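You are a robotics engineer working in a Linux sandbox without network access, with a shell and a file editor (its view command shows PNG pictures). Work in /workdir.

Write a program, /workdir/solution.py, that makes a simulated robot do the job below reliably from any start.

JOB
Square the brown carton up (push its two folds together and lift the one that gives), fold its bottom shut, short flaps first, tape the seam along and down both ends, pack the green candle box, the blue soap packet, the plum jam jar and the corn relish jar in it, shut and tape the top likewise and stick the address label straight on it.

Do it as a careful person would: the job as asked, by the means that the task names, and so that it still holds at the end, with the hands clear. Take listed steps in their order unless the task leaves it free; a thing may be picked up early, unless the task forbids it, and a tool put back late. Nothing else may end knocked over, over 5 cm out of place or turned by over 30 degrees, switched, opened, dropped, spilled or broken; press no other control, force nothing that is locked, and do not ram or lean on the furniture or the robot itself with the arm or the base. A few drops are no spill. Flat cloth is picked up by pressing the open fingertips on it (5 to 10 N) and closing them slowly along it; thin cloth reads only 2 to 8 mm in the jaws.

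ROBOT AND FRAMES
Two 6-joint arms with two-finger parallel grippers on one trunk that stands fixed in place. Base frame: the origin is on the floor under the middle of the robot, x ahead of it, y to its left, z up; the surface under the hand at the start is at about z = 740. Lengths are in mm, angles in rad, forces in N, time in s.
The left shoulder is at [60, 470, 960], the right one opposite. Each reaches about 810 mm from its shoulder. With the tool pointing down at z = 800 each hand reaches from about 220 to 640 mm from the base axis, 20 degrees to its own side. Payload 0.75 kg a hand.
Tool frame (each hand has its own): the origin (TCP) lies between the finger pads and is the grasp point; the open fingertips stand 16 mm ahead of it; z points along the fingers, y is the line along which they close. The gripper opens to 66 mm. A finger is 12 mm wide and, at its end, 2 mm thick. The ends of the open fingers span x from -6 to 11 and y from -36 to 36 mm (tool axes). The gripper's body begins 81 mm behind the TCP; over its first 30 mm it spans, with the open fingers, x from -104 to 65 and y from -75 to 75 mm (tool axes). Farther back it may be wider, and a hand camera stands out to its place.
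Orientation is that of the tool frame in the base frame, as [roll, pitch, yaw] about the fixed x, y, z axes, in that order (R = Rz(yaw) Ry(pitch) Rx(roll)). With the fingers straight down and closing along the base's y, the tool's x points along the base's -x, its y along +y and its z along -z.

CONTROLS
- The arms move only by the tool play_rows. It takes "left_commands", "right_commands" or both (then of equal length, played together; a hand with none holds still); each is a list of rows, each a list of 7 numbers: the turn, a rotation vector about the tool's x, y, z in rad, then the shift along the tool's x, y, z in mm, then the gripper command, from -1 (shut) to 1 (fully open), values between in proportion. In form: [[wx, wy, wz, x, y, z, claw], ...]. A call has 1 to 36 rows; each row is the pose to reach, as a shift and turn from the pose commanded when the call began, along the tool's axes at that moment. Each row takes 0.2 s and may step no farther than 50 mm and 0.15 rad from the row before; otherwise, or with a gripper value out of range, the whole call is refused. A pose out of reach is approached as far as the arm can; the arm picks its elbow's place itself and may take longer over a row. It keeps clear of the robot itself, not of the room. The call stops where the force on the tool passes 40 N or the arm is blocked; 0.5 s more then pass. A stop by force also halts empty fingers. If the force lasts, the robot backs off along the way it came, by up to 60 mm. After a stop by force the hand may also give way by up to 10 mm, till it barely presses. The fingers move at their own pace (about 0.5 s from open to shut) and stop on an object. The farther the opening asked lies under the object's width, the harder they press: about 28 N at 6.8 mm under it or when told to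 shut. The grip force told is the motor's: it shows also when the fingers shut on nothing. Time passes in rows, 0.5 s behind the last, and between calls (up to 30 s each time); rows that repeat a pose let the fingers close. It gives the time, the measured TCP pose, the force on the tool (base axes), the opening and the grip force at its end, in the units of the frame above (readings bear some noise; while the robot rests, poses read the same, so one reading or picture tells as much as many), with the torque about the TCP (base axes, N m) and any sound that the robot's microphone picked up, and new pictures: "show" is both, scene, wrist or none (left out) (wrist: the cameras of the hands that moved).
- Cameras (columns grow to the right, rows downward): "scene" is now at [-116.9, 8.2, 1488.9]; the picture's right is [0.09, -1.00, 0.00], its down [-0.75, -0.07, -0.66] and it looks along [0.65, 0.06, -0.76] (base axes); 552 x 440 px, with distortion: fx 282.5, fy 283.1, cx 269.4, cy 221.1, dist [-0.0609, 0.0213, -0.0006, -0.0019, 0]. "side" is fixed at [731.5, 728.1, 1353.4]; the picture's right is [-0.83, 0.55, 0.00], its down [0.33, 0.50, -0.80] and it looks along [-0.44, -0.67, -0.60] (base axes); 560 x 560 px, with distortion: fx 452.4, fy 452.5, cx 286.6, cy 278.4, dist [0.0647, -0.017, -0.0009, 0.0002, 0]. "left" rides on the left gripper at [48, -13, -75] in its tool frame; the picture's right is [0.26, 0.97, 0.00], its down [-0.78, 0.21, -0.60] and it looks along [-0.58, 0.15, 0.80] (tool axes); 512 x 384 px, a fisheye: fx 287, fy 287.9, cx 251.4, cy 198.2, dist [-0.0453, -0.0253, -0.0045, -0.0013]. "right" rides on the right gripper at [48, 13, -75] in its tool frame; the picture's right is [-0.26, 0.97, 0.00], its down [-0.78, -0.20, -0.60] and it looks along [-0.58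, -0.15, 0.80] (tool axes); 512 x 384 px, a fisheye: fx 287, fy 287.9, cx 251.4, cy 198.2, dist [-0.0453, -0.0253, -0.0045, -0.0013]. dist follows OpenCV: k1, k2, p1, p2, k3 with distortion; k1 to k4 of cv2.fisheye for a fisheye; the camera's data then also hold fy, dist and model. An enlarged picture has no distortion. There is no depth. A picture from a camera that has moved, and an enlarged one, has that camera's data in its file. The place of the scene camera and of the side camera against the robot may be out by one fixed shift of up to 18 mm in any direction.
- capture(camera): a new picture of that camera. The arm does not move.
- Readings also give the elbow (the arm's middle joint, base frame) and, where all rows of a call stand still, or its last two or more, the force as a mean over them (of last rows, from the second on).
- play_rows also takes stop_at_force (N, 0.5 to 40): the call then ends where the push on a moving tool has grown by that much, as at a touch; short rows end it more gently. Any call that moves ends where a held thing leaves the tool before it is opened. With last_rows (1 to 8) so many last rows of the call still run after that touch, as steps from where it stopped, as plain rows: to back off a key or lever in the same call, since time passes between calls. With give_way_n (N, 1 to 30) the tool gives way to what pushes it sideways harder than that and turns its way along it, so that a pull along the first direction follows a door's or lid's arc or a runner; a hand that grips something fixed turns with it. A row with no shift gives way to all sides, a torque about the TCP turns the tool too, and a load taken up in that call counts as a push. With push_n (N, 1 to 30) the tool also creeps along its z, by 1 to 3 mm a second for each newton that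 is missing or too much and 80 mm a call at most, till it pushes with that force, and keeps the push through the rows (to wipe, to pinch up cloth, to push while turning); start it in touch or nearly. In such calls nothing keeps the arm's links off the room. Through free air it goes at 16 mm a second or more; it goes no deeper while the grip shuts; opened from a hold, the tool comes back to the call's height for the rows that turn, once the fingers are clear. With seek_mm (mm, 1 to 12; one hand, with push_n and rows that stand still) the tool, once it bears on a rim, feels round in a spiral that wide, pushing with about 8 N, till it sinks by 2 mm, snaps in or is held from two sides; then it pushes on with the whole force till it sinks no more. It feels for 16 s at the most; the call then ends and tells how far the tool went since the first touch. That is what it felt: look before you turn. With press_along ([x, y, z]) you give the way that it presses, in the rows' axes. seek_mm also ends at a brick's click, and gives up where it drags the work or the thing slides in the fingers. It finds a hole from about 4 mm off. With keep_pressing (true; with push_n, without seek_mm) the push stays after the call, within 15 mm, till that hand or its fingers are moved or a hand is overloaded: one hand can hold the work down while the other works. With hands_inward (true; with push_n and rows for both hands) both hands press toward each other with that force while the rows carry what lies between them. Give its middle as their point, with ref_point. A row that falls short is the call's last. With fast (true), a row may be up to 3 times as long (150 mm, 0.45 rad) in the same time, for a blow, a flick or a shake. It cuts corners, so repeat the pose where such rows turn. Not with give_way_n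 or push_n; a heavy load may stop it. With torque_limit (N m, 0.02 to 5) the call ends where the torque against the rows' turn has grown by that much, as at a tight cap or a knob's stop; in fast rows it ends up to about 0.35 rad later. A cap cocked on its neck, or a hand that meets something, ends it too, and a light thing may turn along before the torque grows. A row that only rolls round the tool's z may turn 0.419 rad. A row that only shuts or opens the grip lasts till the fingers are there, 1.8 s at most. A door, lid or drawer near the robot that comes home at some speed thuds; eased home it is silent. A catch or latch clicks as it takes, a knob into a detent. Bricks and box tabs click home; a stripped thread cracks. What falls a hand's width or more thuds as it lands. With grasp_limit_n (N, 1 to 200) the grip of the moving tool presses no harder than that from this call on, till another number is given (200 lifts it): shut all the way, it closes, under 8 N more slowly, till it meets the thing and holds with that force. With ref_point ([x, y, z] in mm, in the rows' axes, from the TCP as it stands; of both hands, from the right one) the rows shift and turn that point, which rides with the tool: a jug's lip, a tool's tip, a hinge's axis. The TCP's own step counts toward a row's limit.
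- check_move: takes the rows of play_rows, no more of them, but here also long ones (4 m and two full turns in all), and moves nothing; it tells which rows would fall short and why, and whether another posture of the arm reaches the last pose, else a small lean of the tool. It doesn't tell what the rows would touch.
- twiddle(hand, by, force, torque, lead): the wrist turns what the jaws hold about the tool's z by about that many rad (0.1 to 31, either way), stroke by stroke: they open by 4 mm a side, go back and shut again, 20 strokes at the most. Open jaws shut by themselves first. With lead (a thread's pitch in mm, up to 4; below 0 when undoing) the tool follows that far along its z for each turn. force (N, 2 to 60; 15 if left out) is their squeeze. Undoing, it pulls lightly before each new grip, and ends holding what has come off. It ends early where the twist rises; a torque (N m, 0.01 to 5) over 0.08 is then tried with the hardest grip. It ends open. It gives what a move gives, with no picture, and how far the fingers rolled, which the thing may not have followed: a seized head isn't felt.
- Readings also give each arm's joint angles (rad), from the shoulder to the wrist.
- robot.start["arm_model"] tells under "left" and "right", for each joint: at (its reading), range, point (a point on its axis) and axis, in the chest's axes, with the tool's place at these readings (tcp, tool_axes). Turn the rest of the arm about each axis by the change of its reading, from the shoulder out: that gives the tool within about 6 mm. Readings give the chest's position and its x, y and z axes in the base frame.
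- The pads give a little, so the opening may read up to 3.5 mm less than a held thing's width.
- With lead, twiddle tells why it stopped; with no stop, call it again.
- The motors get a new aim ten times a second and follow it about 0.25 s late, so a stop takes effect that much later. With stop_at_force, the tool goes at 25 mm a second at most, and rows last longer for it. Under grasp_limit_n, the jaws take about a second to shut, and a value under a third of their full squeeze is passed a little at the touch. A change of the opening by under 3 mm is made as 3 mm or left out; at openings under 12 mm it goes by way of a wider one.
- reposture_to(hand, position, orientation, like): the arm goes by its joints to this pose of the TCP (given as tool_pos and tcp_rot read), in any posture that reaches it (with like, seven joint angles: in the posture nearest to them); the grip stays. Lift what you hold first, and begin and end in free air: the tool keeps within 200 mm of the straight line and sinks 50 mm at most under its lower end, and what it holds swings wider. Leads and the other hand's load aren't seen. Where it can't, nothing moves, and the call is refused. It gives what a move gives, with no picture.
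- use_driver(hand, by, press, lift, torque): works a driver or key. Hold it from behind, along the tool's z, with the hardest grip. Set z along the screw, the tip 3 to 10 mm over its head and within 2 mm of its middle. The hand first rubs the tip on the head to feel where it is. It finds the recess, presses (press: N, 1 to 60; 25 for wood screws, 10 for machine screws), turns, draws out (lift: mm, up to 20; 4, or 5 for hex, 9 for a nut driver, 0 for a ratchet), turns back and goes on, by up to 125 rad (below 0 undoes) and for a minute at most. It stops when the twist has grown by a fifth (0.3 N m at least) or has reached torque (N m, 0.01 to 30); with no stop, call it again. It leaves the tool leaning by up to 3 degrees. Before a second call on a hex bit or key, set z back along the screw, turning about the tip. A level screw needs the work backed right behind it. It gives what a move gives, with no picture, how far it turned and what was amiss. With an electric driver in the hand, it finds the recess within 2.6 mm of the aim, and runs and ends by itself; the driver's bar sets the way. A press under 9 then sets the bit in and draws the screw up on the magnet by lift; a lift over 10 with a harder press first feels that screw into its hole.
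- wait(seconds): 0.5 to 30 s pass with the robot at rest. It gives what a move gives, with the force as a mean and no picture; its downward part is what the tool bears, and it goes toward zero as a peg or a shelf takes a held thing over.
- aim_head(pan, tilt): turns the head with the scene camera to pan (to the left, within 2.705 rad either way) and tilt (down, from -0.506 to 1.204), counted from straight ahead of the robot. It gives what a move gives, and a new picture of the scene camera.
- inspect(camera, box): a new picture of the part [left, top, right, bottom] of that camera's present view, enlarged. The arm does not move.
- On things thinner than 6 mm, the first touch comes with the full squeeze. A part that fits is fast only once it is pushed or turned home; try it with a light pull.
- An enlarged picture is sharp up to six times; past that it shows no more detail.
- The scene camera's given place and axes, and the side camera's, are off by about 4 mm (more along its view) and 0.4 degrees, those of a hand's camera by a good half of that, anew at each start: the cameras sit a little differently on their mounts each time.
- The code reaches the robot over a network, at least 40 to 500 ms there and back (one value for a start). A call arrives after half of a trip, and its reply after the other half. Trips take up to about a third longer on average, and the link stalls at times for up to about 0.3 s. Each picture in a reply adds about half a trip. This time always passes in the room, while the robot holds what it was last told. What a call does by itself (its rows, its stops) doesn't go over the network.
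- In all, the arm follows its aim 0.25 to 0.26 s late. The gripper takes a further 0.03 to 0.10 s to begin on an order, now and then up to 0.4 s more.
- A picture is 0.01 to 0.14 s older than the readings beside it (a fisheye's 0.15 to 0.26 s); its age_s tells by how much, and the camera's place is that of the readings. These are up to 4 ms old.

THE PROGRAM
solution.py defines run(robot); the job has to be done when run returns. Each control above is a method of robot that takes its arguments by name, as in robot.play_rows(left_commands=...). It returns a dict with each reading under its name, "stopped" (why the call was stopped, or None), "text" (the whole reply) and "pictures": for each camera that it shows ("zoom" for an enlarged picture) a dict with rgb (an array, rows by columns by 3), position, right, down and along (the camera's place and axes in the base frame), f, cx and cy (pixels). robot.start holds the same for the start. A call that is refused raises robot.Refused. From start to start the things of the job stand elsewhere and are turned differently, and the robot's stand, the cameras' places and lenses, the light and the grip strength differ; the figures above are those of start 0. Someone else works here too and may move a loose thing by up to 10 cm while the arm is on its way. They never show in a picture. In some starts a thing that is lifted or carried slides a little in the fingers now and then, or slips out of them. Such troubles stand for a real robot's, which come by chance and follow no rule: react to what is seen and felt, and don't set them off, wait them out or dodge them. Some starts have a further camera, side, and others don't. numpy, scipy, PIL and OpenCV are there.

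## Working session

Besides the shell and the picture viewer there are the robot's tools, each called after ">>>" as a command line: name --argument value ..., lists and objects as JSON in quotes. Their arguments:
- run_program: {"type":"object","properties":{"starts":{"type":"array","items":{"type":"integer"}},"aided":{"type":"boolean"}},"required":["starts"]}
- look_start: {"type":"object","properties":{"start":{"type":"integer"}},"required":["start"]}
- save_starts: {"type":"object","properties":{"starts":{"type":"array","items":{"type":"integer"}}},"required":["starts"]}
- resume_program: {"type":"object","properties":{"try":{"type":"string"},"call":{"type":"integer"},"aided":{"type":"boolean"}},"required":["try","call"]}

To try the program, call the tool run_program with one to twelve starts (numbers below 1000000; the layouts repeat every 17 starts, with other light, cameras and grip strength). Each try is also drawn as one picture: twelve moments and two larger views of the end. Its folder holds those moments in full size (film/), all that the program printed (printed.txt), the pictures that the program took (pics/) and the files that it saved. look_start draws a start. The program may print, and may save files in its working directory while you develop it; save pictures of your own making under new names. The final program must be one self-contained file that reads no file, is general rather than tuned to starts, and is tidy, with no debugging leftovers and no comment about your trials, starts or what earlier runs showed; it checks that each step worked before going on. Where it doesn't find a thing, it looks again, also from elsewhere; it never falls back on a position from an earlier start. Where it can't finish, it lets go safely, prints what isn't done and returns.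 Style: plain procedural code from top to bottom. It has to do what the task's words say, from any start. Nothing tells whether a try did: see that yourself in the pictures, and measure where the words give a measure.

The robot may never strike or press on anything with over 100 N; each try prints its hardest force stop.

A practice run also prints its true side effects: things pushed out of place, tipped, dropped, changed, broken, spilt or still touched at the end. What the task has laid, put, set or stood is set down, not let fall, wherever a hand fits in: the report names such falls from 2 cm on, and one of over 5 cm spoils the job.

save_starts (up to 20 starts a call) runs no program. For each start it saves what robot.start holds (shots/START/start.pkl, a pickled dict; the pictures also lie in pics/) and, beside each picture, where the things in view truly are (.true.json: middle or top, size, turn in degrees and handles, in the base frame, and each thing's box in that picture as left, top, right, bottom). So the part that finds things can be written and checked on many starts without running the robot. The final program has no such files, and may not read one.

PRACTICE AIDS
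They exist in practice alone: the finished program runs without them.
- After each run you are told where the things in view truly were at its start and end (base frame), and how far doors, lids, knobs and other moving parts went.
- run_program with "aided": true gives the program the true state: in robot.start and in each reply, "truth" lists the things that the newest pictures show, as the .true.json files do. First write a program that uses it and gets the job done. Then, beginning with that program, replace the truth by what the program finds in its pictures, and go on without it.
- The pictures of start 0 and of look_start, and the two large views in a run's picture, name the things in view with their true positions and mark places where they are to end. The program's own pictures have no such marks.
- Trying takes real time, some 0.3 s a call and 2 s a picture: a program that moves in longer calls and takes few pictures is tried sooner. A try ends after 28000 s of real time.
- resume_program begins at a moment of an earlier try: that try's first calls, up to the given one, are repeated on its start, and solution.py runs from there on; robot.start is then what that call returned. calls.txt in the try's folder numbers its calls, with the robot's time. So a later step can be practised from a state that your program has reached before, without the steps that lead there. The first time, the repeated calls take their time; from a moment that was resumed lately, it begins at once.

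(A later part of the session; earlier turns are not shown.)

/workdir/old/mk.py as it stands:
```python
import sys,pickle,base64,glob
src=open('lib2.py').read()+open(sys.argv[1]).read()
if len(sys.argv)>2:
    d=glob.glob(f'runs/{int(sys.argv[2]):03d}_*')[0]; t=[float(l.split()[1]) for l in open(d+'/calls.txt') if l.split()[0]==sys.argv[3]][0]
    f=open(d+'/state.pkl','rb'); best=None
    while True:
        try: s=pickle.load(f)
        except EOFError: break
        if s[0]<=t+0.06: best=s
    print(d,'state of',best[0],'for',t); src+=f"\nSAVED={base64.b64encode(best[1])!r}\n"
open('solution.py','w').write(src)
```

```bash
cd /workdir && cat dev.py dry.py mk.py vis.py; cat tmp/lg.sh tmp/pic.py
```

```text
# ================= development harness (never in the final program) =================
import pickle, base64, traceback
np.set_printoptions(precision=1, suppress=True, linewidth=200)
DRY = globals().get('DRY', False)
def log(*a):
    if DRY:
        if 'option' in str(a[0]): print(*a)
    else:
        with open('log.txt', 'a') as f: print(f"[{LINK.get('calls',0)} {LINK['reply']['time']}]", *a, file=f)
def save_state():
    if DRY: return
    with open('state.pkl', 'ab') as f: pickle.dump((LINK['calls'], pickle.dumps((ARM, {k: v for k, v in WORLD.items() if k != 'truth'}))), f)
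class Counting:
    def __init__(s, robot): s._r = robot
    def __getattr__(s, n):
        f = getattr(s._r, n)
        if n in ('start', 'Refused'): return f
        def call(**kw):
            r = f(**kw); LINK['calls'] += 1
            for t in r.get('truth', []): WORLD.setdefault('truth', {})[t['name']] = t
            x = [l[:170] for l in r['text'].split('\n') if l.startswith(('stopped', 'heard')) or 'leant' in l or 'out of reach' in l]
            if x: log('!!', x)
            if n == 'play_rows' and not DRY:
                with open('forces.pkl', 'ab') as g: pickle.dump((LINK['calls'], {h: (ARM[h]['command'], r[h + '_joint angles'], r[h + '_tool_pos'], r[h + '_tcp_rot'], r[h + '_contact_force'], r[h + '_wrist_torque']) for h in HANDS}), g)
            if r.get('pictures') and 'truth' in r and not DRY:
                with open('truth.pkl', 'ab') as g: pickle.dump((LINK['calls'], LINK.get('stage'), r['truth'], {h: (joints(h), gap(h)) for h in HANDS}, dict(WORLD.get('box', {}))), g)
            return r
        return call
def note(tag):
    if DRY: return
    log(tag, *[f"{h[0]}: e={pose(h)[0]-aim(h)[0]} ae={angle_between(pose(h)[1],aim(h)[1]):.1f} gap={gap(h)}" for h in HANDS])
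_choose = choose
def choose(hand, options, skip=('carton', 'arm'), held=False):
    i, q = _choose(hand, options, skip, held); keys = options[i]; Q = trace(hand, keys, q)
    c = clearances(hand, Q, max(k[2] for k in keys), skip); c = {n: round(v.min()) for n, v in c.items() if v.min() < (5 if DRY else 15) and (n != 'table' or (LINK['stage'] == 'turn_over' and v.min() < -3)) and (n!='stand' or v.min()<-12)}
    m = min(map(joint_margin, Q)); b = np.abs(Q[:, 4]).min()
    e = Q[:,2].min()-CRANK
    if DRY and not globals().get('VERBOSE'):
        w = {**{n.split()[-2 if ' ' in n else 0]: v for n, v in c.items() if v < 0}, **({'m': round(m, 2)} if m < 0.08 else {}), **({'q4': round(b, 2)} if b < 0.12 else {}), **({'el': round(e, 2)} if e < 0.25 else {})}
        LINK.setdefault('warn', {})[LINK['stage'] + ':' + hand[0] + (str(len(WORLD['blocks'])) + '+' * (ARM[hand]['load'] is not None) if 'pack' in LINK['stage'] else '')] = ','.join(f'{k}={v}' for k, v in w.items())
    else: log(f"   {LINK.get('stage')} {hand} option {i}/{len(options)} margin {m:.2f} q4 {b:.2f} elbow {e:.2f}", c)
    return i, q
def true_carton():
    T = WORLD['truth']; t = T['brown carton']; seen = {t['name']: t for t in LINK['last_truth']}
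    s = ' '.join(''.join(w[0] for w in n.split()[2:]) + f"={v['now']:.0f}" for n, v in sorted(seen.items()) if n.startswith('brown carton') and 'now' in v)
    ws = [abs(k - seen['brown carton ' + w + ' wall']['now']) for w, k in (('left', 0), ('right', 0), ('back', 180)) if 'brown carton ' + w + ' wall' in seen]
    wall = ws[0] if ws else WORLD.get('box',{'wall':0})['wall']; u = -heading(t['yaw']); c = np.array(t['centre'])
    lying = t['tilt'] < 45
    if lying: middle = c - SHORT / 2 * cosd(wall) * u
    elif u @ heading(STATION_YAW) > 0: middle = c - SHORT / 2 * (u * cosd(wall) + np.cross(Z, u) * sind(wall))
    else: u = -u; middle = c - SHORT / 2 * (-u * cosd(wall) + np.cross(Z, u) * sind(wall))
    return middle, u, wall, f"tilt={t['tilt']} z={t['foot_top_z']} " + s
def set_things(names):
    T = WORLD['truth']
    for n in names:
        if n not in T: continue
        t = T[n]; R = turn(Z, t['yaw']); WORLD.setdefault('things', {})[n] = (np.array(t['centre']), t['yaw'])
        if n == 'address label': WORLD['blocks']['feeder'] = block(np.array(t['centre']) + R @ [0, 14, -37], [120, 142, 78], R)
        else: WORLD['blocks'][n] = block(t['centre'], t['size'], R)
def project(pic, P):
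    d = np.asarray(P, float) - pic['position']; x, y, z = d @ pic['right'], d @ pic['down'], d @ pic['along']
    return np.stack([pic['cx'] + pic['f'] * x / z, pic['cy'] + pic['f'] * y / z], -1)
def zoom_on(P, half, camera='scene'):
    pic = WORLD['views'][camera]; c = project(pic, P); w = half * pic['f'] / np.linalg.norm(P - pic['position']); k = 440 / 552 if camera == 'scene' else 1
    r = LINK['robot'].inspect(camera=camera, box=[int(max(0, c[0] - w)), int(max(0, c[1] - w * k)), int(min(551, c[0] + w)), int(min(439, c[1] + w * k))])
    LINK['last_truth'] = r.get('truth', []); return r
def look_at_table():
    r = LINK['robot'].aim_head(pan=0.0, tilt=0.9); LINK['last_truth'] = r['truth']
    WORLD['views'] = {c: {k: v for k, v in p.items() if k != 'rgb'} for c, p in {**LINK['robot'].start['pictures'], **r['pictures']}.items()}
    set_things([*GOODS, 'red tape gun', 'address label']); middle, u, wall, s = true_carton()
    set_box(state='lying', middle=middle, u=u, wall=0)
    C = [(330,102),(415,105),(426,11),(415,5),(339,39),(315,105),(306,-20),(403,64),(447,-31),(466,-82),(458,-57),(322,52),(393,115),(468,83),(348,-29),(345,48),(359,124)]
    i = np.argmin(np.linalg.norm(np.array(C) - WORLD['truth']['brown carton']['centre'][:2], axis=1)); slope = turn(Y, -54)
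    foot = [640,670,660,670,545,572,560,590,730,730,680,620,610,740,700,570,690][i]; edge = [220,230,170,130,170,230,90,160,130,110,50,170,240,160,120,150,230][i]
    if globals().get('TRUE_LEAFLET'): WORLD['blocks']['leaflet'] = block([foot, edge - 210, TABLE] + slope @ [164, 0, -30], [340, 430, 70], slope)
    if not DRY: zoom_on(np.array([420, 330, 760.]), 300); zoom_on(WORLD['things']['address label'][0], 150)
def look_at_carton():
    if DRY: return
    zoom_on(WORLD['blocks']['carton'][0], 290); middle, u, wall, s = true_carton(); box = WORLD['box']
    log(f"look {middle[:2]} yaw {yaw_of(u):.0f} wall {wall:.0f} (off {(middle-box['middle'])[:2]} {wrap(yaw_of(u)-yaw_of(box['u'])):.0f} {wall-box['wall']:.0f})", s)
    set_box(middle=middle, u=u, wall=wall); set_things([n for n in GOODS if n in WORLD['blocks']])
def run(robot):
    LINK['calls'] = globals().get('CALLS', 0); connect(Counting(robot))
    WORLD['truth'] = {t['name']: t for t in robot.start.get('truth', [])}
    if 'SAVED' in globals():
        a, w = pickle.loads(base64.b64decode(SAVED)); ARM.update(a); WORLD.update(w)
    for stage in STAGES:
        LINK['stage'] = stage
        if not DRY: log('=====', stage); save_state()
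        try: eval(stage if '(' in stage else stage + '()')
        except Trouble as e:
            print('TROUBLE in', stage, e, [f.name+':'+str(f.lineno) for f in traceback.extract_tb(e.__traceback__)[2:]]); log('TROUBLE', e); return finish()
    if not DRY: log('===== end'); save_state(); print('done', LINK['reply']['time']); finish()
def finish():
    if DRY: return
    zoom_on(WORLD['blocks']['carton'][0], 300, 'side' if 'side' in WORLD['views'] else 'scene'); log('END', true_carton()[3])
def check(hand, keys):
    Q = trace(hand, [aim(hand), *keys], ARM[hand]['q'])
    if Q is None: return
    c = clearances(hand, Q, 22, ('carton',)); c = {n: round(v.min()) for n, v in c.items() if v.min() < 10 and (n != 'stand' or v.min() < -12)}
    m = min(map(joint_margin, Q)); b = np.abs(Q[:, 4]).min()
    if min([0,*[v + 12 * (n in ('stand', 'arm')) - 10 * (n == 'leaflet') for n, v in c.items()]]) < -6 or m < 0.1 or b < 0.15 or Q[:,2].min()-CRANK < 0.35: log(f"   {LINK.get('stage')} option: check {where(keys[-1][0]+keys[-1][1]@WORLD['hold'][0]).round()} margin {m:.2f} q4 {b:.2f} elbow {Q[:,2].min()-CRANK:.2f}", c)
def gun_seen(P):
    for cam in ('scene', 'side'):
        t = {t['name']: t for t in zoom_on(P, 230, cam).get('truth', [])}.get('red tape gun')
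        if t: return t
    log('no gun in truth')
def look_at_gun():
    if DRY: return
    old = WORLD['things'].get('red tape gun', (np.array([550, 380, 769.]),))[0]; t = gun_seen(old); set_things(['red tape gun', *[n for n in GOODS if n in WORLD['blocks']]]); log('gun', t and (t['centre'], t['yaw'], t['tilt']))
def look_at_held_gun():
    if DRY: return
    p, R = pose('left'); offset, held = WORLD['hold']; t = gun_seen(p + R @ (offset - held @ ROLLER))
    if not t: return
    G = R @ WORLD['held0']; v = unit(G.T @ (np.array(t['handles'][0]) - t['centre'])); w = np.cross(unit([-93.3, -17.2, 0]), v)
    G = G @ Rotation.from_rotvec(w).as_matrix(); roller = np.array(t['centre']) + G @ ROLLER
    WORLD['hold'] = R.T @ (roller - p), R.T @ G; log('   held', np.degrees(w), 'roller', where(roller), 'was', where(p + R @ offset))
def see_roller(P=None):
    if not DRY: zoom_on(pose('left')[0] + pose('left')[1] @ WORLD['hold'][0] if P is None else P, 130, 'scene' if P is None and where(pose('left')[0])[0] < 100 else 'side')
DRY_WIDTH = {'take_gun': 22}
def look_at_good(name):
    if DRY: return
    zoom_on(WORLD['things'][name][0], 200); set_things([n for n in GOODS if n in WORLD['blocks']])
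def see_goods():
    if DRY: return
    r = LINK['robot'].capture(camera='left')
    for t in r['truth']:
        if t['name'] in GOODS and t['name'] not in WORLD['blocks']: log('   in', t['name'], where(np.array(t['centre'])), round(wrap(t['yaw'] - yaw_of(WORLD['box']['u']), 180)), t['tilt'])
def look_at_label():
    if DRY: return
    zoom_on(WORLD['things']['address label'][0], 150); set_things(['address label'])
def see_label(tag):
    if DRY: return
    note(tag); zoom_on(pose('right')[0] if tag != 'end' else at(0, 0, 0), 130, 'side' if tag in ('end', 'up 40', 'up 10') and 'side' in WORLD['views'] else 'scene'); t = WORLD['truth']['address label']; log('   label', t['centre'], t['yaw'], t['tilt'], t['foot_top_z'])
"""Kinematics-only stand-in: dry.py [-v] START... (all stages)"""
import sys,pickle,json,glob,time,numpy as np
from scipy.spatial.transform import Rotation as Rot
import core as K, mk
class Fake:
    class Refused(Exception): pass
    def __init__(s,n):
        s.start=pickle.load(open(f'shots/{n}/start.pkl','rb')); T={}
        for f in glob.glob(f'shots/{n}/pics/*.true.json'):
            for t in json.load(open(f))['things']: T[t['name']]=t
        if 'red tape gun' not in T:
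            c,y={4:((480,370),-82),9:((640,330),-82),13:((610,450),-82),14:((560,390),-60),16:((570,470),-82)}[n]
            T['red tape gun']={'name':'red tape gun','centre':[*c,769],'size':[307,125,58],'yaw':y}
        s.start['truth']=list(T.values()); s.r=dict(s.start); s.calls=0; s.pics=0
        s.cmd={h:(np.array(s.r[h+'_tool_pos']),Rot.from_euler('xyz',s.r[h+'_tcp_rot']).as_matrix()) for h in K.HANDS}
        s.q={h:np.delete(np.array(s.r[h+'_joint angles']),2) for h in K.HANDS}; s.qc={h:s.q[h].copy() for h in K.HANDS}
    def out(s,dt=0.1):
        s.calls+=1; s.r=dict(s.r); s.r['time']=round(s.r['time']+dt,1); s.r['stopped']=None; s.r['text']=''; return s.r
    def play_rows(s,**kw):
        r=s.out(0)
        for h in K.HANDS:
            rows=kw.get(h+'_commands')
            if not rows: continue
            assert len(rows)<=36
            p0,R0=s.cmd[h]
            for row in rows:
                p=p0+R0@row[3:6]; R=R0@Rot.from_rotvec(row[:3]).as_matrix(); q=K.inverse(h,p,R,s.qc[h])
                if q is None: print('DRY: out of reach',s.M['LINK']['stage'],h,p); continue
                if np.abs(q-s.qc[h]).max()>0.7: print('DRY: jump',s.M['LINK']['stage'],h,p,(q-s.qc[h]).round(2).tolist())
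                s.qc[h]=q; w,sag=K.softness(q); s.q[h]=np.clip(s.q[h],q+sag-w,q+sag+w)
            s.cmd[h]=(p,R); pm,Rm=K.forward(h,s.q[h])
            r[h+'_tool_pos']=pm.tolist(); r[h+'_tcp_rot']=Rot.from_matrix(Rm).as_euler('xyz').tolist()
            r[h+'_joint angles']=np.insert(s.q[h],2,0).tolist(); r[h+'_finger_gap']=max(33*(1+rows[-1][6]),s.width()); n=len(rows)
        r['time']=round(r['time']+0.2*n+0.6,1)
        return r
    def width(s): return s.M.get('DRY_WIDTH',{}).get(s.M['LINK'].get('stage','').split('(')[0],2.5) if not s.M['LINK'].get('dry width') else s.M['LINK']['dry width']
    def wait(s,seconds): return s.out(seconds)
    def capture(s,camera): return s.out()
    def inspect(s,camera,box): return s.out()
    def aim_head(s,pan,tilt): return s.out()
def one(n):
    import io,contextlib
    buf=io.StringIO()
    with contextlib.redirect_stdout(buf):
        t=time.time(); R=Fake(n); M={'DRY':True,'VERBOSE':'-v' in sys.argv,'TRUE_LEAFLET':'-l' in sys.argv}; exec(compile(mk.source(f'\nSTAGES={mk.ALL!r}\n'),'sol','exec'),M); R.M=M
        def feel(ds,reach,**kw): M['play']({h:[M['shifted'](M['aim'](h),(18 if h=='right' else 10)*d)] for h,d in ds.items()})
        M['feel']=feel; M['squeeze']=lambda:24; M['span']=lambda c=iter(range(0,-1000,-10)):next(c); M['bear_down']=lambda *a:0*M['Z']; M['run'](R)
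    return f"--- {n}: {R.calls} calls {R.r['time']} s, cpu {time.time()-t:.0f} "+' '.join(f'{k}({v})' for k,v in M['LINK'].get('warn',{}).items() if v)+"\n"+buf.getvalue()
if __name__=='__main__':
    from multiprocessing import Pool
    starts=[int(a) for a in sys.argv[1:] if a[0]!='-'] or range(17)
    with Pool(2) as P:
        for s in P.imap(one,starts): print(s,end='')
"""mk.py FIRST LAST [TRY_FOLDER] : solution.py for the stages FIRST..LAST (resumed at FIRST from that try)"""
import sys,pickle,base64,glob,re,os
ALL=[l.strip() for l in open('stages.txt') if l.strip()]
def source(extra=''):
    return ''.join(open(f).read() for f in ['core.py','model.py']+sorted(glob.glob('work?.py'))+['dev.py'])+(open('exp.py').read() if os.path.exists('exp.py') else '')+extra
if __name__=='__main__':
    a,b=sys.argv[1:3]; i=ALL.index(a); stages=ALL[i:ALL.index(b)+1] if b in ALL else b.split(';')
    extra=f'\nSTAGES={stages!r}\n'
    if len(sys.argv)>3:
        d=glob.glob(f'runs/{int(sys.argv[3]):03d}_start'+(sys.argv[4] if len(sys.argv)>4 else '*'))[0]; marks=[l for l in open(d+'/log.txt') if '=====' in l]
        line=[l for l in marks if l.split('===== ')[1].strip()==a] or [marks[-1]]
        call=int(line[0][1:].split()[0]); f=open(d+'/state.pkl','rb')
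        while True:
            s=pickle.load(f)
            if s[0]==call: break
        extra+=f'CALLS={call}\nSAVED={base64.b64encode(s[1])!r}\n'; print('resume',os.path.basename(d),'call',call,line[0].strip())
    open('solution.py','w').write(source(extra))
import numpy as np, cv2, json
from PIL import Image
def load(f):
    j=json.load(open(f.replace('.png','.json'))); j={k:(np.array(v) if isinstance(v,list) else v) for k,v in j.items()}
    j['rgb']=np.array(Image.open(f).convert('RGB')); return j
def project(pic,P):
    d=np.asarray(P,float)-pic['position']; x,y,z=d@pic['right'],d@pic['down'],d@pic['along']
    k=pic.get('dist'); fy=pic.get('fy',pic['f'])
    if pic.get('model')=='fisheye':
        r=np.hypot(x,y)+1e-9; t=np.arctan2(r,z); s=t*(1+k[0]*t**2+k[1]*t**4+k[2]*t**6+k[3]*t**8)/r; a,b=x*s,y*s
< truncated lines 217-225 >
....INTER_CUBIC)
def grid(im,xs,ys,step=20):
    im=im.copy()
    for v in range(int(np.ceil(xs.min()/step))*step,int(xs.max())+1,step):
        i=int(np.argmin(abs(xs-v))); im[::3,i]=(0,255,255); cv2.putText(im,str(v),(i+2,10),0,0.35,(0,0,255))
    for v in range(int(np.ceil(ys.min()/step))*step,int(ys.max())+1,step):
        i=int(np.argmin(abs(ys-v))); im[i,::3]=(0,255,255); cv2.putText(im,str(v),(2,i-2),0,0.35,(0,0,255))
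    return im
#!/bin/bash
# lg.sh RUN START [FROM_STAGE] [WIDTH]
f=$(ls -d /workdir/runs/$(printf %03d $1)_start$2*|head -1)/log.txt
sed -n "/===== ${3:-survey}/,\$p" $f | grep -v option | sed 's/np.float64//g; s/array//g; s/  */ /g; s/\[ /[/g; s/ [a-z][a-z]f=-\?0\b//g; s/z=\[740.0, 74[34].0\]//' | cut -c1-${4:-170}
"""pic.py RUN START COLS SCALE call... : montage of the zooms taken at those calls"""
import sys,glob; sys.path.insert(0,'/workdir/tmp'); from mont import mont
def files(run,start,calls):
    d=glob.glob(f'/workdir/runs/{int(run):03d}_start{start}')[0]; L=[l.split() for l in open(d+'/calls.txt')]
    cs=[int(l[0]) for l in L if l[3] in('inspect','capture','aim_head')]; fs=[f for f in sorted(glob.glob(d+'/pics/*.png')) if '/000_' not in f]
    m=dict(zip(cs[::-1],fs[::-1])); return [m[min(m,key=lambda k:abs(k-int(c)))] for c in calls]
if __name__=='__main__': mont(files(sys.argv[1],sys.argv[2],sys.argv[5:]),int(sys.argv[3]),'/workdir/tmp/m.png',float(sys.argv[4]))
```

```bash
cd /workdir && export OMP_NUM_THREADS=1 && python3 dry.py 0 1 7 5 && python3 mk.py survey stick_label
```

```text
--- 0: 311 calls 729.2 s, cpu 10 take_gun():l(leaflet=-1) stick_label:l(arm=-11)
   option ('right', 0, 24)
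--- 1: 310 calls 736.0 s, cpu 10 stick_label:l(arm=-11)
   option: slide blue soap packet [410. 298.] [425. 324.] [2, 21]
   option ('right', 0, 24)
--- 7: 303 calls 725.4 s, cpu 9 stick_label:l(arm=-11)
   option ('right', 0, 24)
--- 5: 314 calls 739.0 s, cpu 10 take_gun():l(leaflet=-1) stick_label:l(arm=-11)
   option ('right', 0, 24)
```

>>> run_program --starts '[0,1,7]' --aided true

```text
start 0: the program ran to its end; ended at 34 s after 23 calls; force stops 1, the hardest at 40 N; side effects: none; picture: runs/077_start0/film.png
truly, at the start (base frame, mm): brown carton middle [330.0, 102.0, 742.0], turned -85.0 degrees; green candle box middle [404.0, 404.0, 760.0], turned -83.0 degrees; brown carton inside top [286.0, 98.0, 828.0], turned -85.0 degrees; blue soap packet middle [418.0, 279.0, 755.0], turned 7.0 degrees; plum jam jar middle [293.0, 464.0, 773.0], turned -162.0 degrees; corn relish jar middle [319.0, 370.0, 773.0], turned -106.0 degrees; address label middle [419.0, -360.0, 815.0], turned -74.0 degrees; brown carton back bottom flap middle [252.0, -75.0, 752.0], turned to 0.0 degrees (shut 90.0, open 0.0); brown carton back wall middle [345.0, -67.0, 752.0], turned to 178.0 degrees (shut 90.0, open 0.0); brown carton front bottom flap middle [237.0, 94.0, 742.0], turned to 0.0 degrees (shut 90.0, open 0.0); brown carton left bottom flap middle [237.0, 129.0, 749.0], turned to 0.0 degrees (shut 90.0, open 0.0); brown carton left wall middle [327.0, 137.0, 749.0], turned to 2.0 degrees (shut 90.0, open 0.0); brown carton back top flap middle [439.0, -58.0, 752.0], turned to 0.0 degrees (shut 90.0, open 0.0); brown carton front top flap middle [423.0, 111.0, 742.0], turned to 0.0 degrees (shut 90.0, open 0.0); brown carton left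 top flap middle [416.0, 146.0, 749.0], turned to 0.0 degrees (shut 90.0, open 0.0); red tape gun middle [596.0, 426.0, 769.0], turned -77.0 degrees
truly, at the end (base frame, mm): brown carton middle [330.0, 102.0, 742.0], turned -85.0 degrees; green candle box middle [404.0, 404.0, 760.0], turned -83.0 degrees; brown carton inside top [286.0, 98.0, 828.0], turned -85.0 degrees; blue soap packet middle [418.0, 279.0, 755.0], turned 7.0 degrees; plum jam jar middle [293.0, 464.0, 773.0], turned -162.0 degrees; corn relish jar middle [319.0, 370.0, 773.0], turned -106.0 degrees; address label middle [419.0, -360.0, 815.0], turned -74.0 degrees; brown carton back wall middle [345.0, -67.0, 752.0], turned to 178.0 degrees (shut 90.0, open 0.0); brown carton left wall middle [327.0, 137.0, 749.0], turned to 2.0 degrees (shut 90.0, open 0.0); brown carton right top flap middle [438.0, -94.0, 745.0], turned to -0.0 degrees (shut 90.0, open 0.0); brown carton right bottom flap middle [259.0, -110.0, 745.0], turned to -0.0 degrees (shut 90.0, open 0.0); brown carton left bottom flap middle [237.0, 129.0, 749.0], turned to 0.0 degrees (shut 90.0, open 0.0); brown carton back top flap middle [439.0, -58.0, 752.0], turned to 0.0 degrees (shut 90.0, open 0.0); brown carton left top flap middle [416.0, 146.0, 749.0], turned to 0.0 degrees (shut 90.0, open 0.0); brown carton back bottom flap middle [252.0, -75.0, 752.0], turned to 0.0 degrees (shut 90.0, open 0.0); brown carton front bottom flap middle [237.0, 94.0, 742.0], turned to 0.0 degrees (shut 90.0, open 0.0)
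truly, parts that move: brown carton back bottom flap turns from 90 (shut) to 0 (open) degrees: 0 at the start, 0 to 0 on the way, 0 at the end; brown carton back wall turns from 90 (shut) to 0 (open) degrees: 178 at the start, 178 to 178 on the way, 178 at the end; brown carton front bottom flap turns from 90 (shut) to 0 (open) degrees: 0 at the start, 0 to 0 on the way, 0 at the end; brown carton left bottom flap turns from 90 (shut) to 0 (open) degrees: 0 at the start, 0 to 0 on the way, 0 at the end; brown carton left wall turns from 90 (shut) to 0 (open) degrees: 2 at the start, 2 to 2 on the way, 2 at the end; brown carton back top flap turns from 90 (shut) to 0 (open) degrees: 0 at the start, 0 to 0 on the way, 0 at the end; brown carton front top flap turns from 90 (shut) to 0 (open) degrees: 0 at the start, 0 to 0 on the way, 0 at the end; brown carton left top flap turns from 90 (shut) to 0 (open) degrees: 0 at the start, 0 to 0 on the way, 0 at the end
TROUBLE in free_carton stopped in row 3 (left hand): the force on the tool passed its limit at 40 N (the readings are from after the stop); the commanded pose is now the measured one ['free_carton:687', 'catch_folds:661', 'move:273', 'play:266']

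start 1: the program ran to its end; ended at 74 s after 46 calls; force stops 0; side effects: none; picture: runs/077_start1/film.png
truly, at the start (base frame, mm): brown carton middle [415.0, 105.0, 742.0], turned -90.0 degrees; green candle box middle [333.0, 484.0, 760.0], turned -99.0 degrees; brown carton inside top [370.0, 105.0, 828.0], turned -90.0 degrees; blue soap packet middle [410.0, 298.0, 755.0], turned -4.0 degrees; plum jam jar middle [335.0, 375.0, 773.0], turned 77.0 degrees; corn relish jar middle [324.0, 295.0, 773.0], turned -175.0 degrees; address label middle [495.0, -300.0, 815.0], turned -90.0 degrees; brown carton back bottom flap middle [321.0, -65.0, 752.0], turned to 0.0 degrees (shut 90.0, open 0.0); brown carton back wall middle [415.0, -65.0, 752.0], turned to 178.0 degrees (shut 90.0, open 0.0); brown carton front bottom flap middle [321.0, 105.0, 742.0], turned to 0.0 degrees (shut 90.0, open 0.0); brown carton left bottom flap middle [325.0, 140.0, 749.0], turned to 0.0 degrees (shut 90.0, open 0.0); brown carton back top flap middle [509.0, -65.0, 752.0], turned to 0.0 degrees (shut 90.0, open 0.0); brown carton left wall middle [415.0, 140.0, 749.0], turned to 2.0 degrees (shut 90.0, open 0.0); brown carton front top flap middle [509.0, 105.0, 742.0], turned to 0.0 degrees (shut 90.0, open 0.0); brown carton left top flap middle [505.0, 140.0, 749.0], turned to 0.0 degrees (shut 90.0, open 0.0); red tape gun middle [550.0, 406.0, 769.0], turned -82.0 degrees
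truly, at the end (base frame, mm): brown carton middle [432.0, 139.0, 742.0], turned -96.0 degrees; green candle box middle [333.0, 484.0, 760.0], turned -99.0 degrees; brown carton inside top [388.0, 143.0, 828.0], turned -96.0 degrees; blue soap packet middle [429.0, 323.0, 755.0], turned -2.0 degrees; plum jam jar middle [335.0, 375.0, 773.0], turned 77.0 degrees; corn relish jar middle [324.0, 296.0, 773.0], turned -175.0 degrees; address label middle [495.0, -300.0, 815.0], turned -90.0 degrees; brown carton back wall middle [417.0, -8.0, 830.0], turned to 150.4 degrees (shut 90.0, open 0.0); brown carton right wall middle [413.0, -55.0, 784.0], turned to 29.6 degrees (shut 90.0, open 0.0); brown carton back bottom flap middle [324.0, 1.0, 830.0], turned to 0.0 degrees (shut 90.0, open 0.0); brown carton right bottom flap middle [323.0, -46.0, 784.0], turned to -0.0 degrees (shut 90.0, open 0.0); brown carton back top flap middle [511.0, -17.0, 830.0], turned to 0.0 degrees (shut 90.0, open 0.0); brown carton right top flap middle [502.0, -64.0, 784.0], turned to -0.0 degrees (shut 90.0, open 0.0); label feeder middle [521.0, -300.0, 777.0], turned -90.0 degrees; brown carton front bottom flap middle [339.0, 148.0, 742.0], turned to 0.2 degrees (shut 90.0, open 0.0); brown carton front top flap middle [525.0, 130.0, 742.0], turned to 0.0 degrees (shut 90.0, open 0.0)
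truly, parts that move: brown carton back bottom flap turns from 90 (shut) to 0 (open) degrees: 0 at the start, 0 to 0 on the way, 0 at the end; brown carton back wall turns from 90 (shut) to 0 (open) degrees: 178 at the start, 90.1 to 178 on the way, 150.4 at the end; brown carton front bottom flap turns from 90 (shut) to 0 (open) degrees: 0 at the start, 0 to 0.2 on the way, 0.2 at the end; brown carton left bottom flap turns from 90 (shut) to 0 (open) degrees: 0 at the start, 0 to 1.1 on the way, 1.1 at the end; brown carton back top flap turns from 90 (shut) to 0 (open) degrees: 0 at the start, 0 to 0 on the way, 0 at the end; brown carton left wall turns from 90 (shut) to 0 (open) degrees: 2 at the start, 2 to 89.9 on the way, 29.6 at the end; brown carton front top flap turns from 90 (shut) to 0 (open) degrees: 0 at the start, 0 to 0 on the way, 0 at the end; brown carton left top flap turns from 90 (shut) to 0 (open) degrees: 0 at the start, 0 to 0 on the way, 0 at the end
TROUBLE in square_up the carton did not open ['square_up:728']

start 7: the program ran to its end; ended at 59 s after 38 calls; force stops 0; side effects: none; picture: runs/077_start7/film.png
truly, at the start (base frame, mm): brown carton middle [403.0, 64.0, 742.0], turned -90.0 degrees; green candle box middle [413.0, 453.0, 760.0], turned -109.0 degrees; brown carton inside top [358.0, 64.0, 828.0], turned -90.0 degrees; blue soap packet middle [441.0, 319.0, 755.0], turned -40.0 degrees; plum jam jar middle [288.0, 420.0, 773.0], turned -90.0 degrees; corn relish jar middle [305.0, 323.0, 773.0], turned -60.0 degrees; address label middle [471.0, -297.0, 815.0], turned -98.0 degrees; brown carton back bottom flap middle [307.0, -105.0, 752.0], turned to 0.0 degrees (shut 90.0, open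 0.0); brown carton front bottom flap middle [309.0, 65.0, 742.0], turned to 0.0 degrees (shut 90.0, open 0.0); brown carton left bottom flap middle [313.0, 100.0, 749.0], turned to 0.0 degrees (shut 90.0, open 0.0); brown carton back wall middle [401.0, -106.0, 752.0], turned to 178.0 degrees (shut 90.0, open 0.0); brown carton right bottom flap middle [311.0, -140.0, 745.0], turned to -0.0 degrees (shut 90.0, open 0.0); brown carton left wall middle [403.0, 99.0, 749.0], turned to 2.0 degrees (shut 90.0, open 0.0); brown carton back top flap middle [495.0, -107.0, 752.0], turned to 0.0 degrees (shut 90.0, open 0.0); red tape gun middle [586.0, 428.0, 769.0], turned -95.0 degrees; brown carton front top flap middle [496.0, 63.0, 742.0], turned to 0.0 degrees (shut 90.0, open 0.0)
truly, at the end (base frame, mm): brown carton middle [430.0, 115.0, 742.0], turned -98.0 degrees; green candle box middle [413.0, 453.0, 760.0], turned -109.0 degrees; brown carton inside top [386.0, 121.0, 828.0], turned -98.0 degrees; blue soap packet middle [441.0, 319.0, 755.0], turned -40.0 degrees; plum jam jar middle [288.0, 420.0, 773.0], turned -90.0 degrees; corn relish jar middle [305.0, 323.0, 773.0], turned -60.0 degrees; address label middle [471.0, -297.0, 815.0], turned -98.0 degrees; brown carton right wall middle [403.0, -79.0, 783.0], turned to 29.0 degrees (shut 90.0, open 0.0); brown carton back wall middle [409.0, -32.0, 828.0], turned to 151.0 degrees (shut 90.0, open 0.0); brown carton right bottom flap middle [314.0, -66.0, 783.0], turned to -0.0 degrees (shut 90.0, open 0.0); brown carton back bottom flap middle [316.0, -19.0, 828.0], turned to 0.0 degrees (shut 90.0, open 0.0); brown carton right top flap middle [492.0, -91.0, 783.0], turned to -0.0 degrees (shut 90.0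, open 0.0); brown carton back top flap middle [502.0, -46.0, 828.0], turned to 0.0 degrees (shut 90.0, open 0.0); label feeder middle [497.0, -300.0, 777.0], turned -98.0 degrees; brown carton front bottom flap middle [337.0, 128.0, 742.0], turned to 0.5 degrees (shut 90.0, open 0.0); brown carton front top flap middle [523.0, 101.0, 742.0], turned to 0.1 degrees (shut 90.0, open 0.0)
truly, parts that move: brown carton back bottom flap turns from 90 (shut) to 0 (open) degrees: 0 at the start, 0 to 0 on the way, 0 at the end; brown carton front bottom flap turns from 90 (shut) to 0 (open) degrees: 0 at the start, 0 to 0.5 on the way, 0.5 at the end; brown carton left bottom flap turns from 90 (shut) to 0 (open) degrees: 0 at the start, 0 to 0 on the way, 0 at the end; brown carton back wall turns from 90 (shut) to 0 (open) degrees: 178 at the start, 93.6 to 178 on the way, 151 at the end; brown carton right bottom flap turns from 90 (shut) to 0 (open) degrees: -0 at the start, -0 to -0 on the way, -0 at the end; brown carton left wall turns from 90 (shut) to 0 (open) degrees: 2 at the start, 2 to 86.5 on the way, 29 at the end; brown carton back top flap turns from 90 (shut) to 0 (open) degrees: 0 at the start, 0 to 0 on the way, 0 at the end; brown carton front top flap turns from 90 (shut) to 0 (open) degrees: 0 at the start, 0 to 0.1 on the way, 0.1 at the end
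TROUBLE in square_up the carton did not open ['square_up:728']
```

```bash
cd /workdir; for s in 0 1 7; do echo "--- $s"; tmp/lg.sh 77 $s survey 220; done
```

```text
--- 0
[0 0.0] ===== survey
[5 7.2] ===== clear_goods
[5 7.2] ===== free_carton
[8 20.5] look [337.4 17.4] yaw 95 wall 2 (off [-0. 0.1] 0 2) tilt=0  bw=178 lw=2
[22 32.2] !! ['stopped in row 3 (left hand): the force on the tool passed its limit at 40 N (the readings are from after the stop); the commanded pose is now the measured one']
[22 33.3] TROUBLE stopped in row 3 (left hand): the force on the tool passed its limit at 40 N (the readings are from after the stop); the commanded pose is now the measured one
[23 33.3] END tilt=0  bw=178 lw=2
--- 1
[0 0.0] ===== survey
[5 7.1] ===== clear_goods
[13 22.6] ===== free_carton
[13 22.6] ===== square_up
[16 31.5] look [415. 20.1] yaw 90 wall 2 (off [0. 0.1] 0 2) tilt=0  bw=178 lw=2
[33 50.9] touch {'left': ([-0. , -0. , -3.4]), 'right': ([-0. , -0. , -1.8])} 25.2
[33 50.9] squeezed l: e=[8.5 13.9 2. ] ae=1.4 gap=0.0 r: e=[3.6 -11.3 -1. ] ae=1.2 gap=56.4
[34 53.2] lifted -13.0 21.7 l: e=[9.6 13.6 1.9] ae=1.6 gap=0.0 r: e=[7.3 -8.1 4.2] ae=0.9 gap=55.3
[35 53.2] tilt=0 z=[740.0, 745.0] bw=146 lw=34
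[38 61.2] caged l: e=[5.1 4.9 1.2] ae=0.7 gap=0.0 r: e=[3.5 -0.4 10.2] ae=1.2 gap=66.0
[39 61.2] tilt=1 z=[740.0, 748.0] bw=92 lw=88 rw=88
[42 71.0] bent l: e=[-0.1 1.5 -0.2] ae=0.7 gap=0.0 r: e=[5.9 -1.9 7.2] ae=0.9 gap=66.0
[43 71.0] tilt=0  bw=125 lbf=1 lw=55 rw=55
[45 73.5] look [424.3 65.5] yaw 84 wall 30 (off [9.3 76.9] -6 -70) tilt=0  bw=150 rw=30
[45 73.5] TROUBLE the carton did not open
[46 73.5] END tilt=0  bw=150 lw=30 rw=30
--- 7
[0 0.0] ===== survey
[5 7.3] ===== clear_goods
[5 7.3] ===== free_carton
[5 7.3] ===== square_up
[8 18.9] look [403. -20.9] yaw 90 wall 2 (off [0. 0.1] 0 2) tilt=0  bw=178 lw=2
[24 35.3] touch {'left': ([-0. , -0. , -5.3]), 'right': ([0. , 0. , -1.3])} 21.5
[24 35.3] squeezed l: e=[8.4 11.5 2.3] ae=0.6 gap=0.0 r: e=[2. -10. -0.] ae=0.9 gap=56.0
[25 37.6] lifted -13.3 17.6 l: e=[9.9 10.5 2.5] ae=0.7 gap=0.0 r: e=[4.1 -7.1 1.9] ae=0.9 gap=55.2
[26 37.6] tilt=0 z=[740.0, 745.0] bw=147 lw=33
[30 46.3] caged l: e=[6.4 5.6 0.9] ae=0.7 gap=0.0 r: e=[3.6 -1.9 10.1] ae=1.7 gap=66.0
[31 46.3] tilt=1 z=[740.0, 749.0] bw=94 lw=86 rw=86
[34 55.8] bent l: e=[-2.2 1.3 -1.5] ae=0.6 gap=0.0 r: e=[1.7 -1.1 3.8] ae=0.5 gap=65.8
[35 55.8] tilt=0  bw=133 rw=47
[37 58.1] look [419.7 41.4] yaw 82 wall 29 (off [16.7 93.8] -8 -71) tilt=0  bw=151 lw=29 rw=29
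[37 58.1] TROUBLE the carton did not open
[38 58.1] END tilt=0  bw=151 rw=29
```

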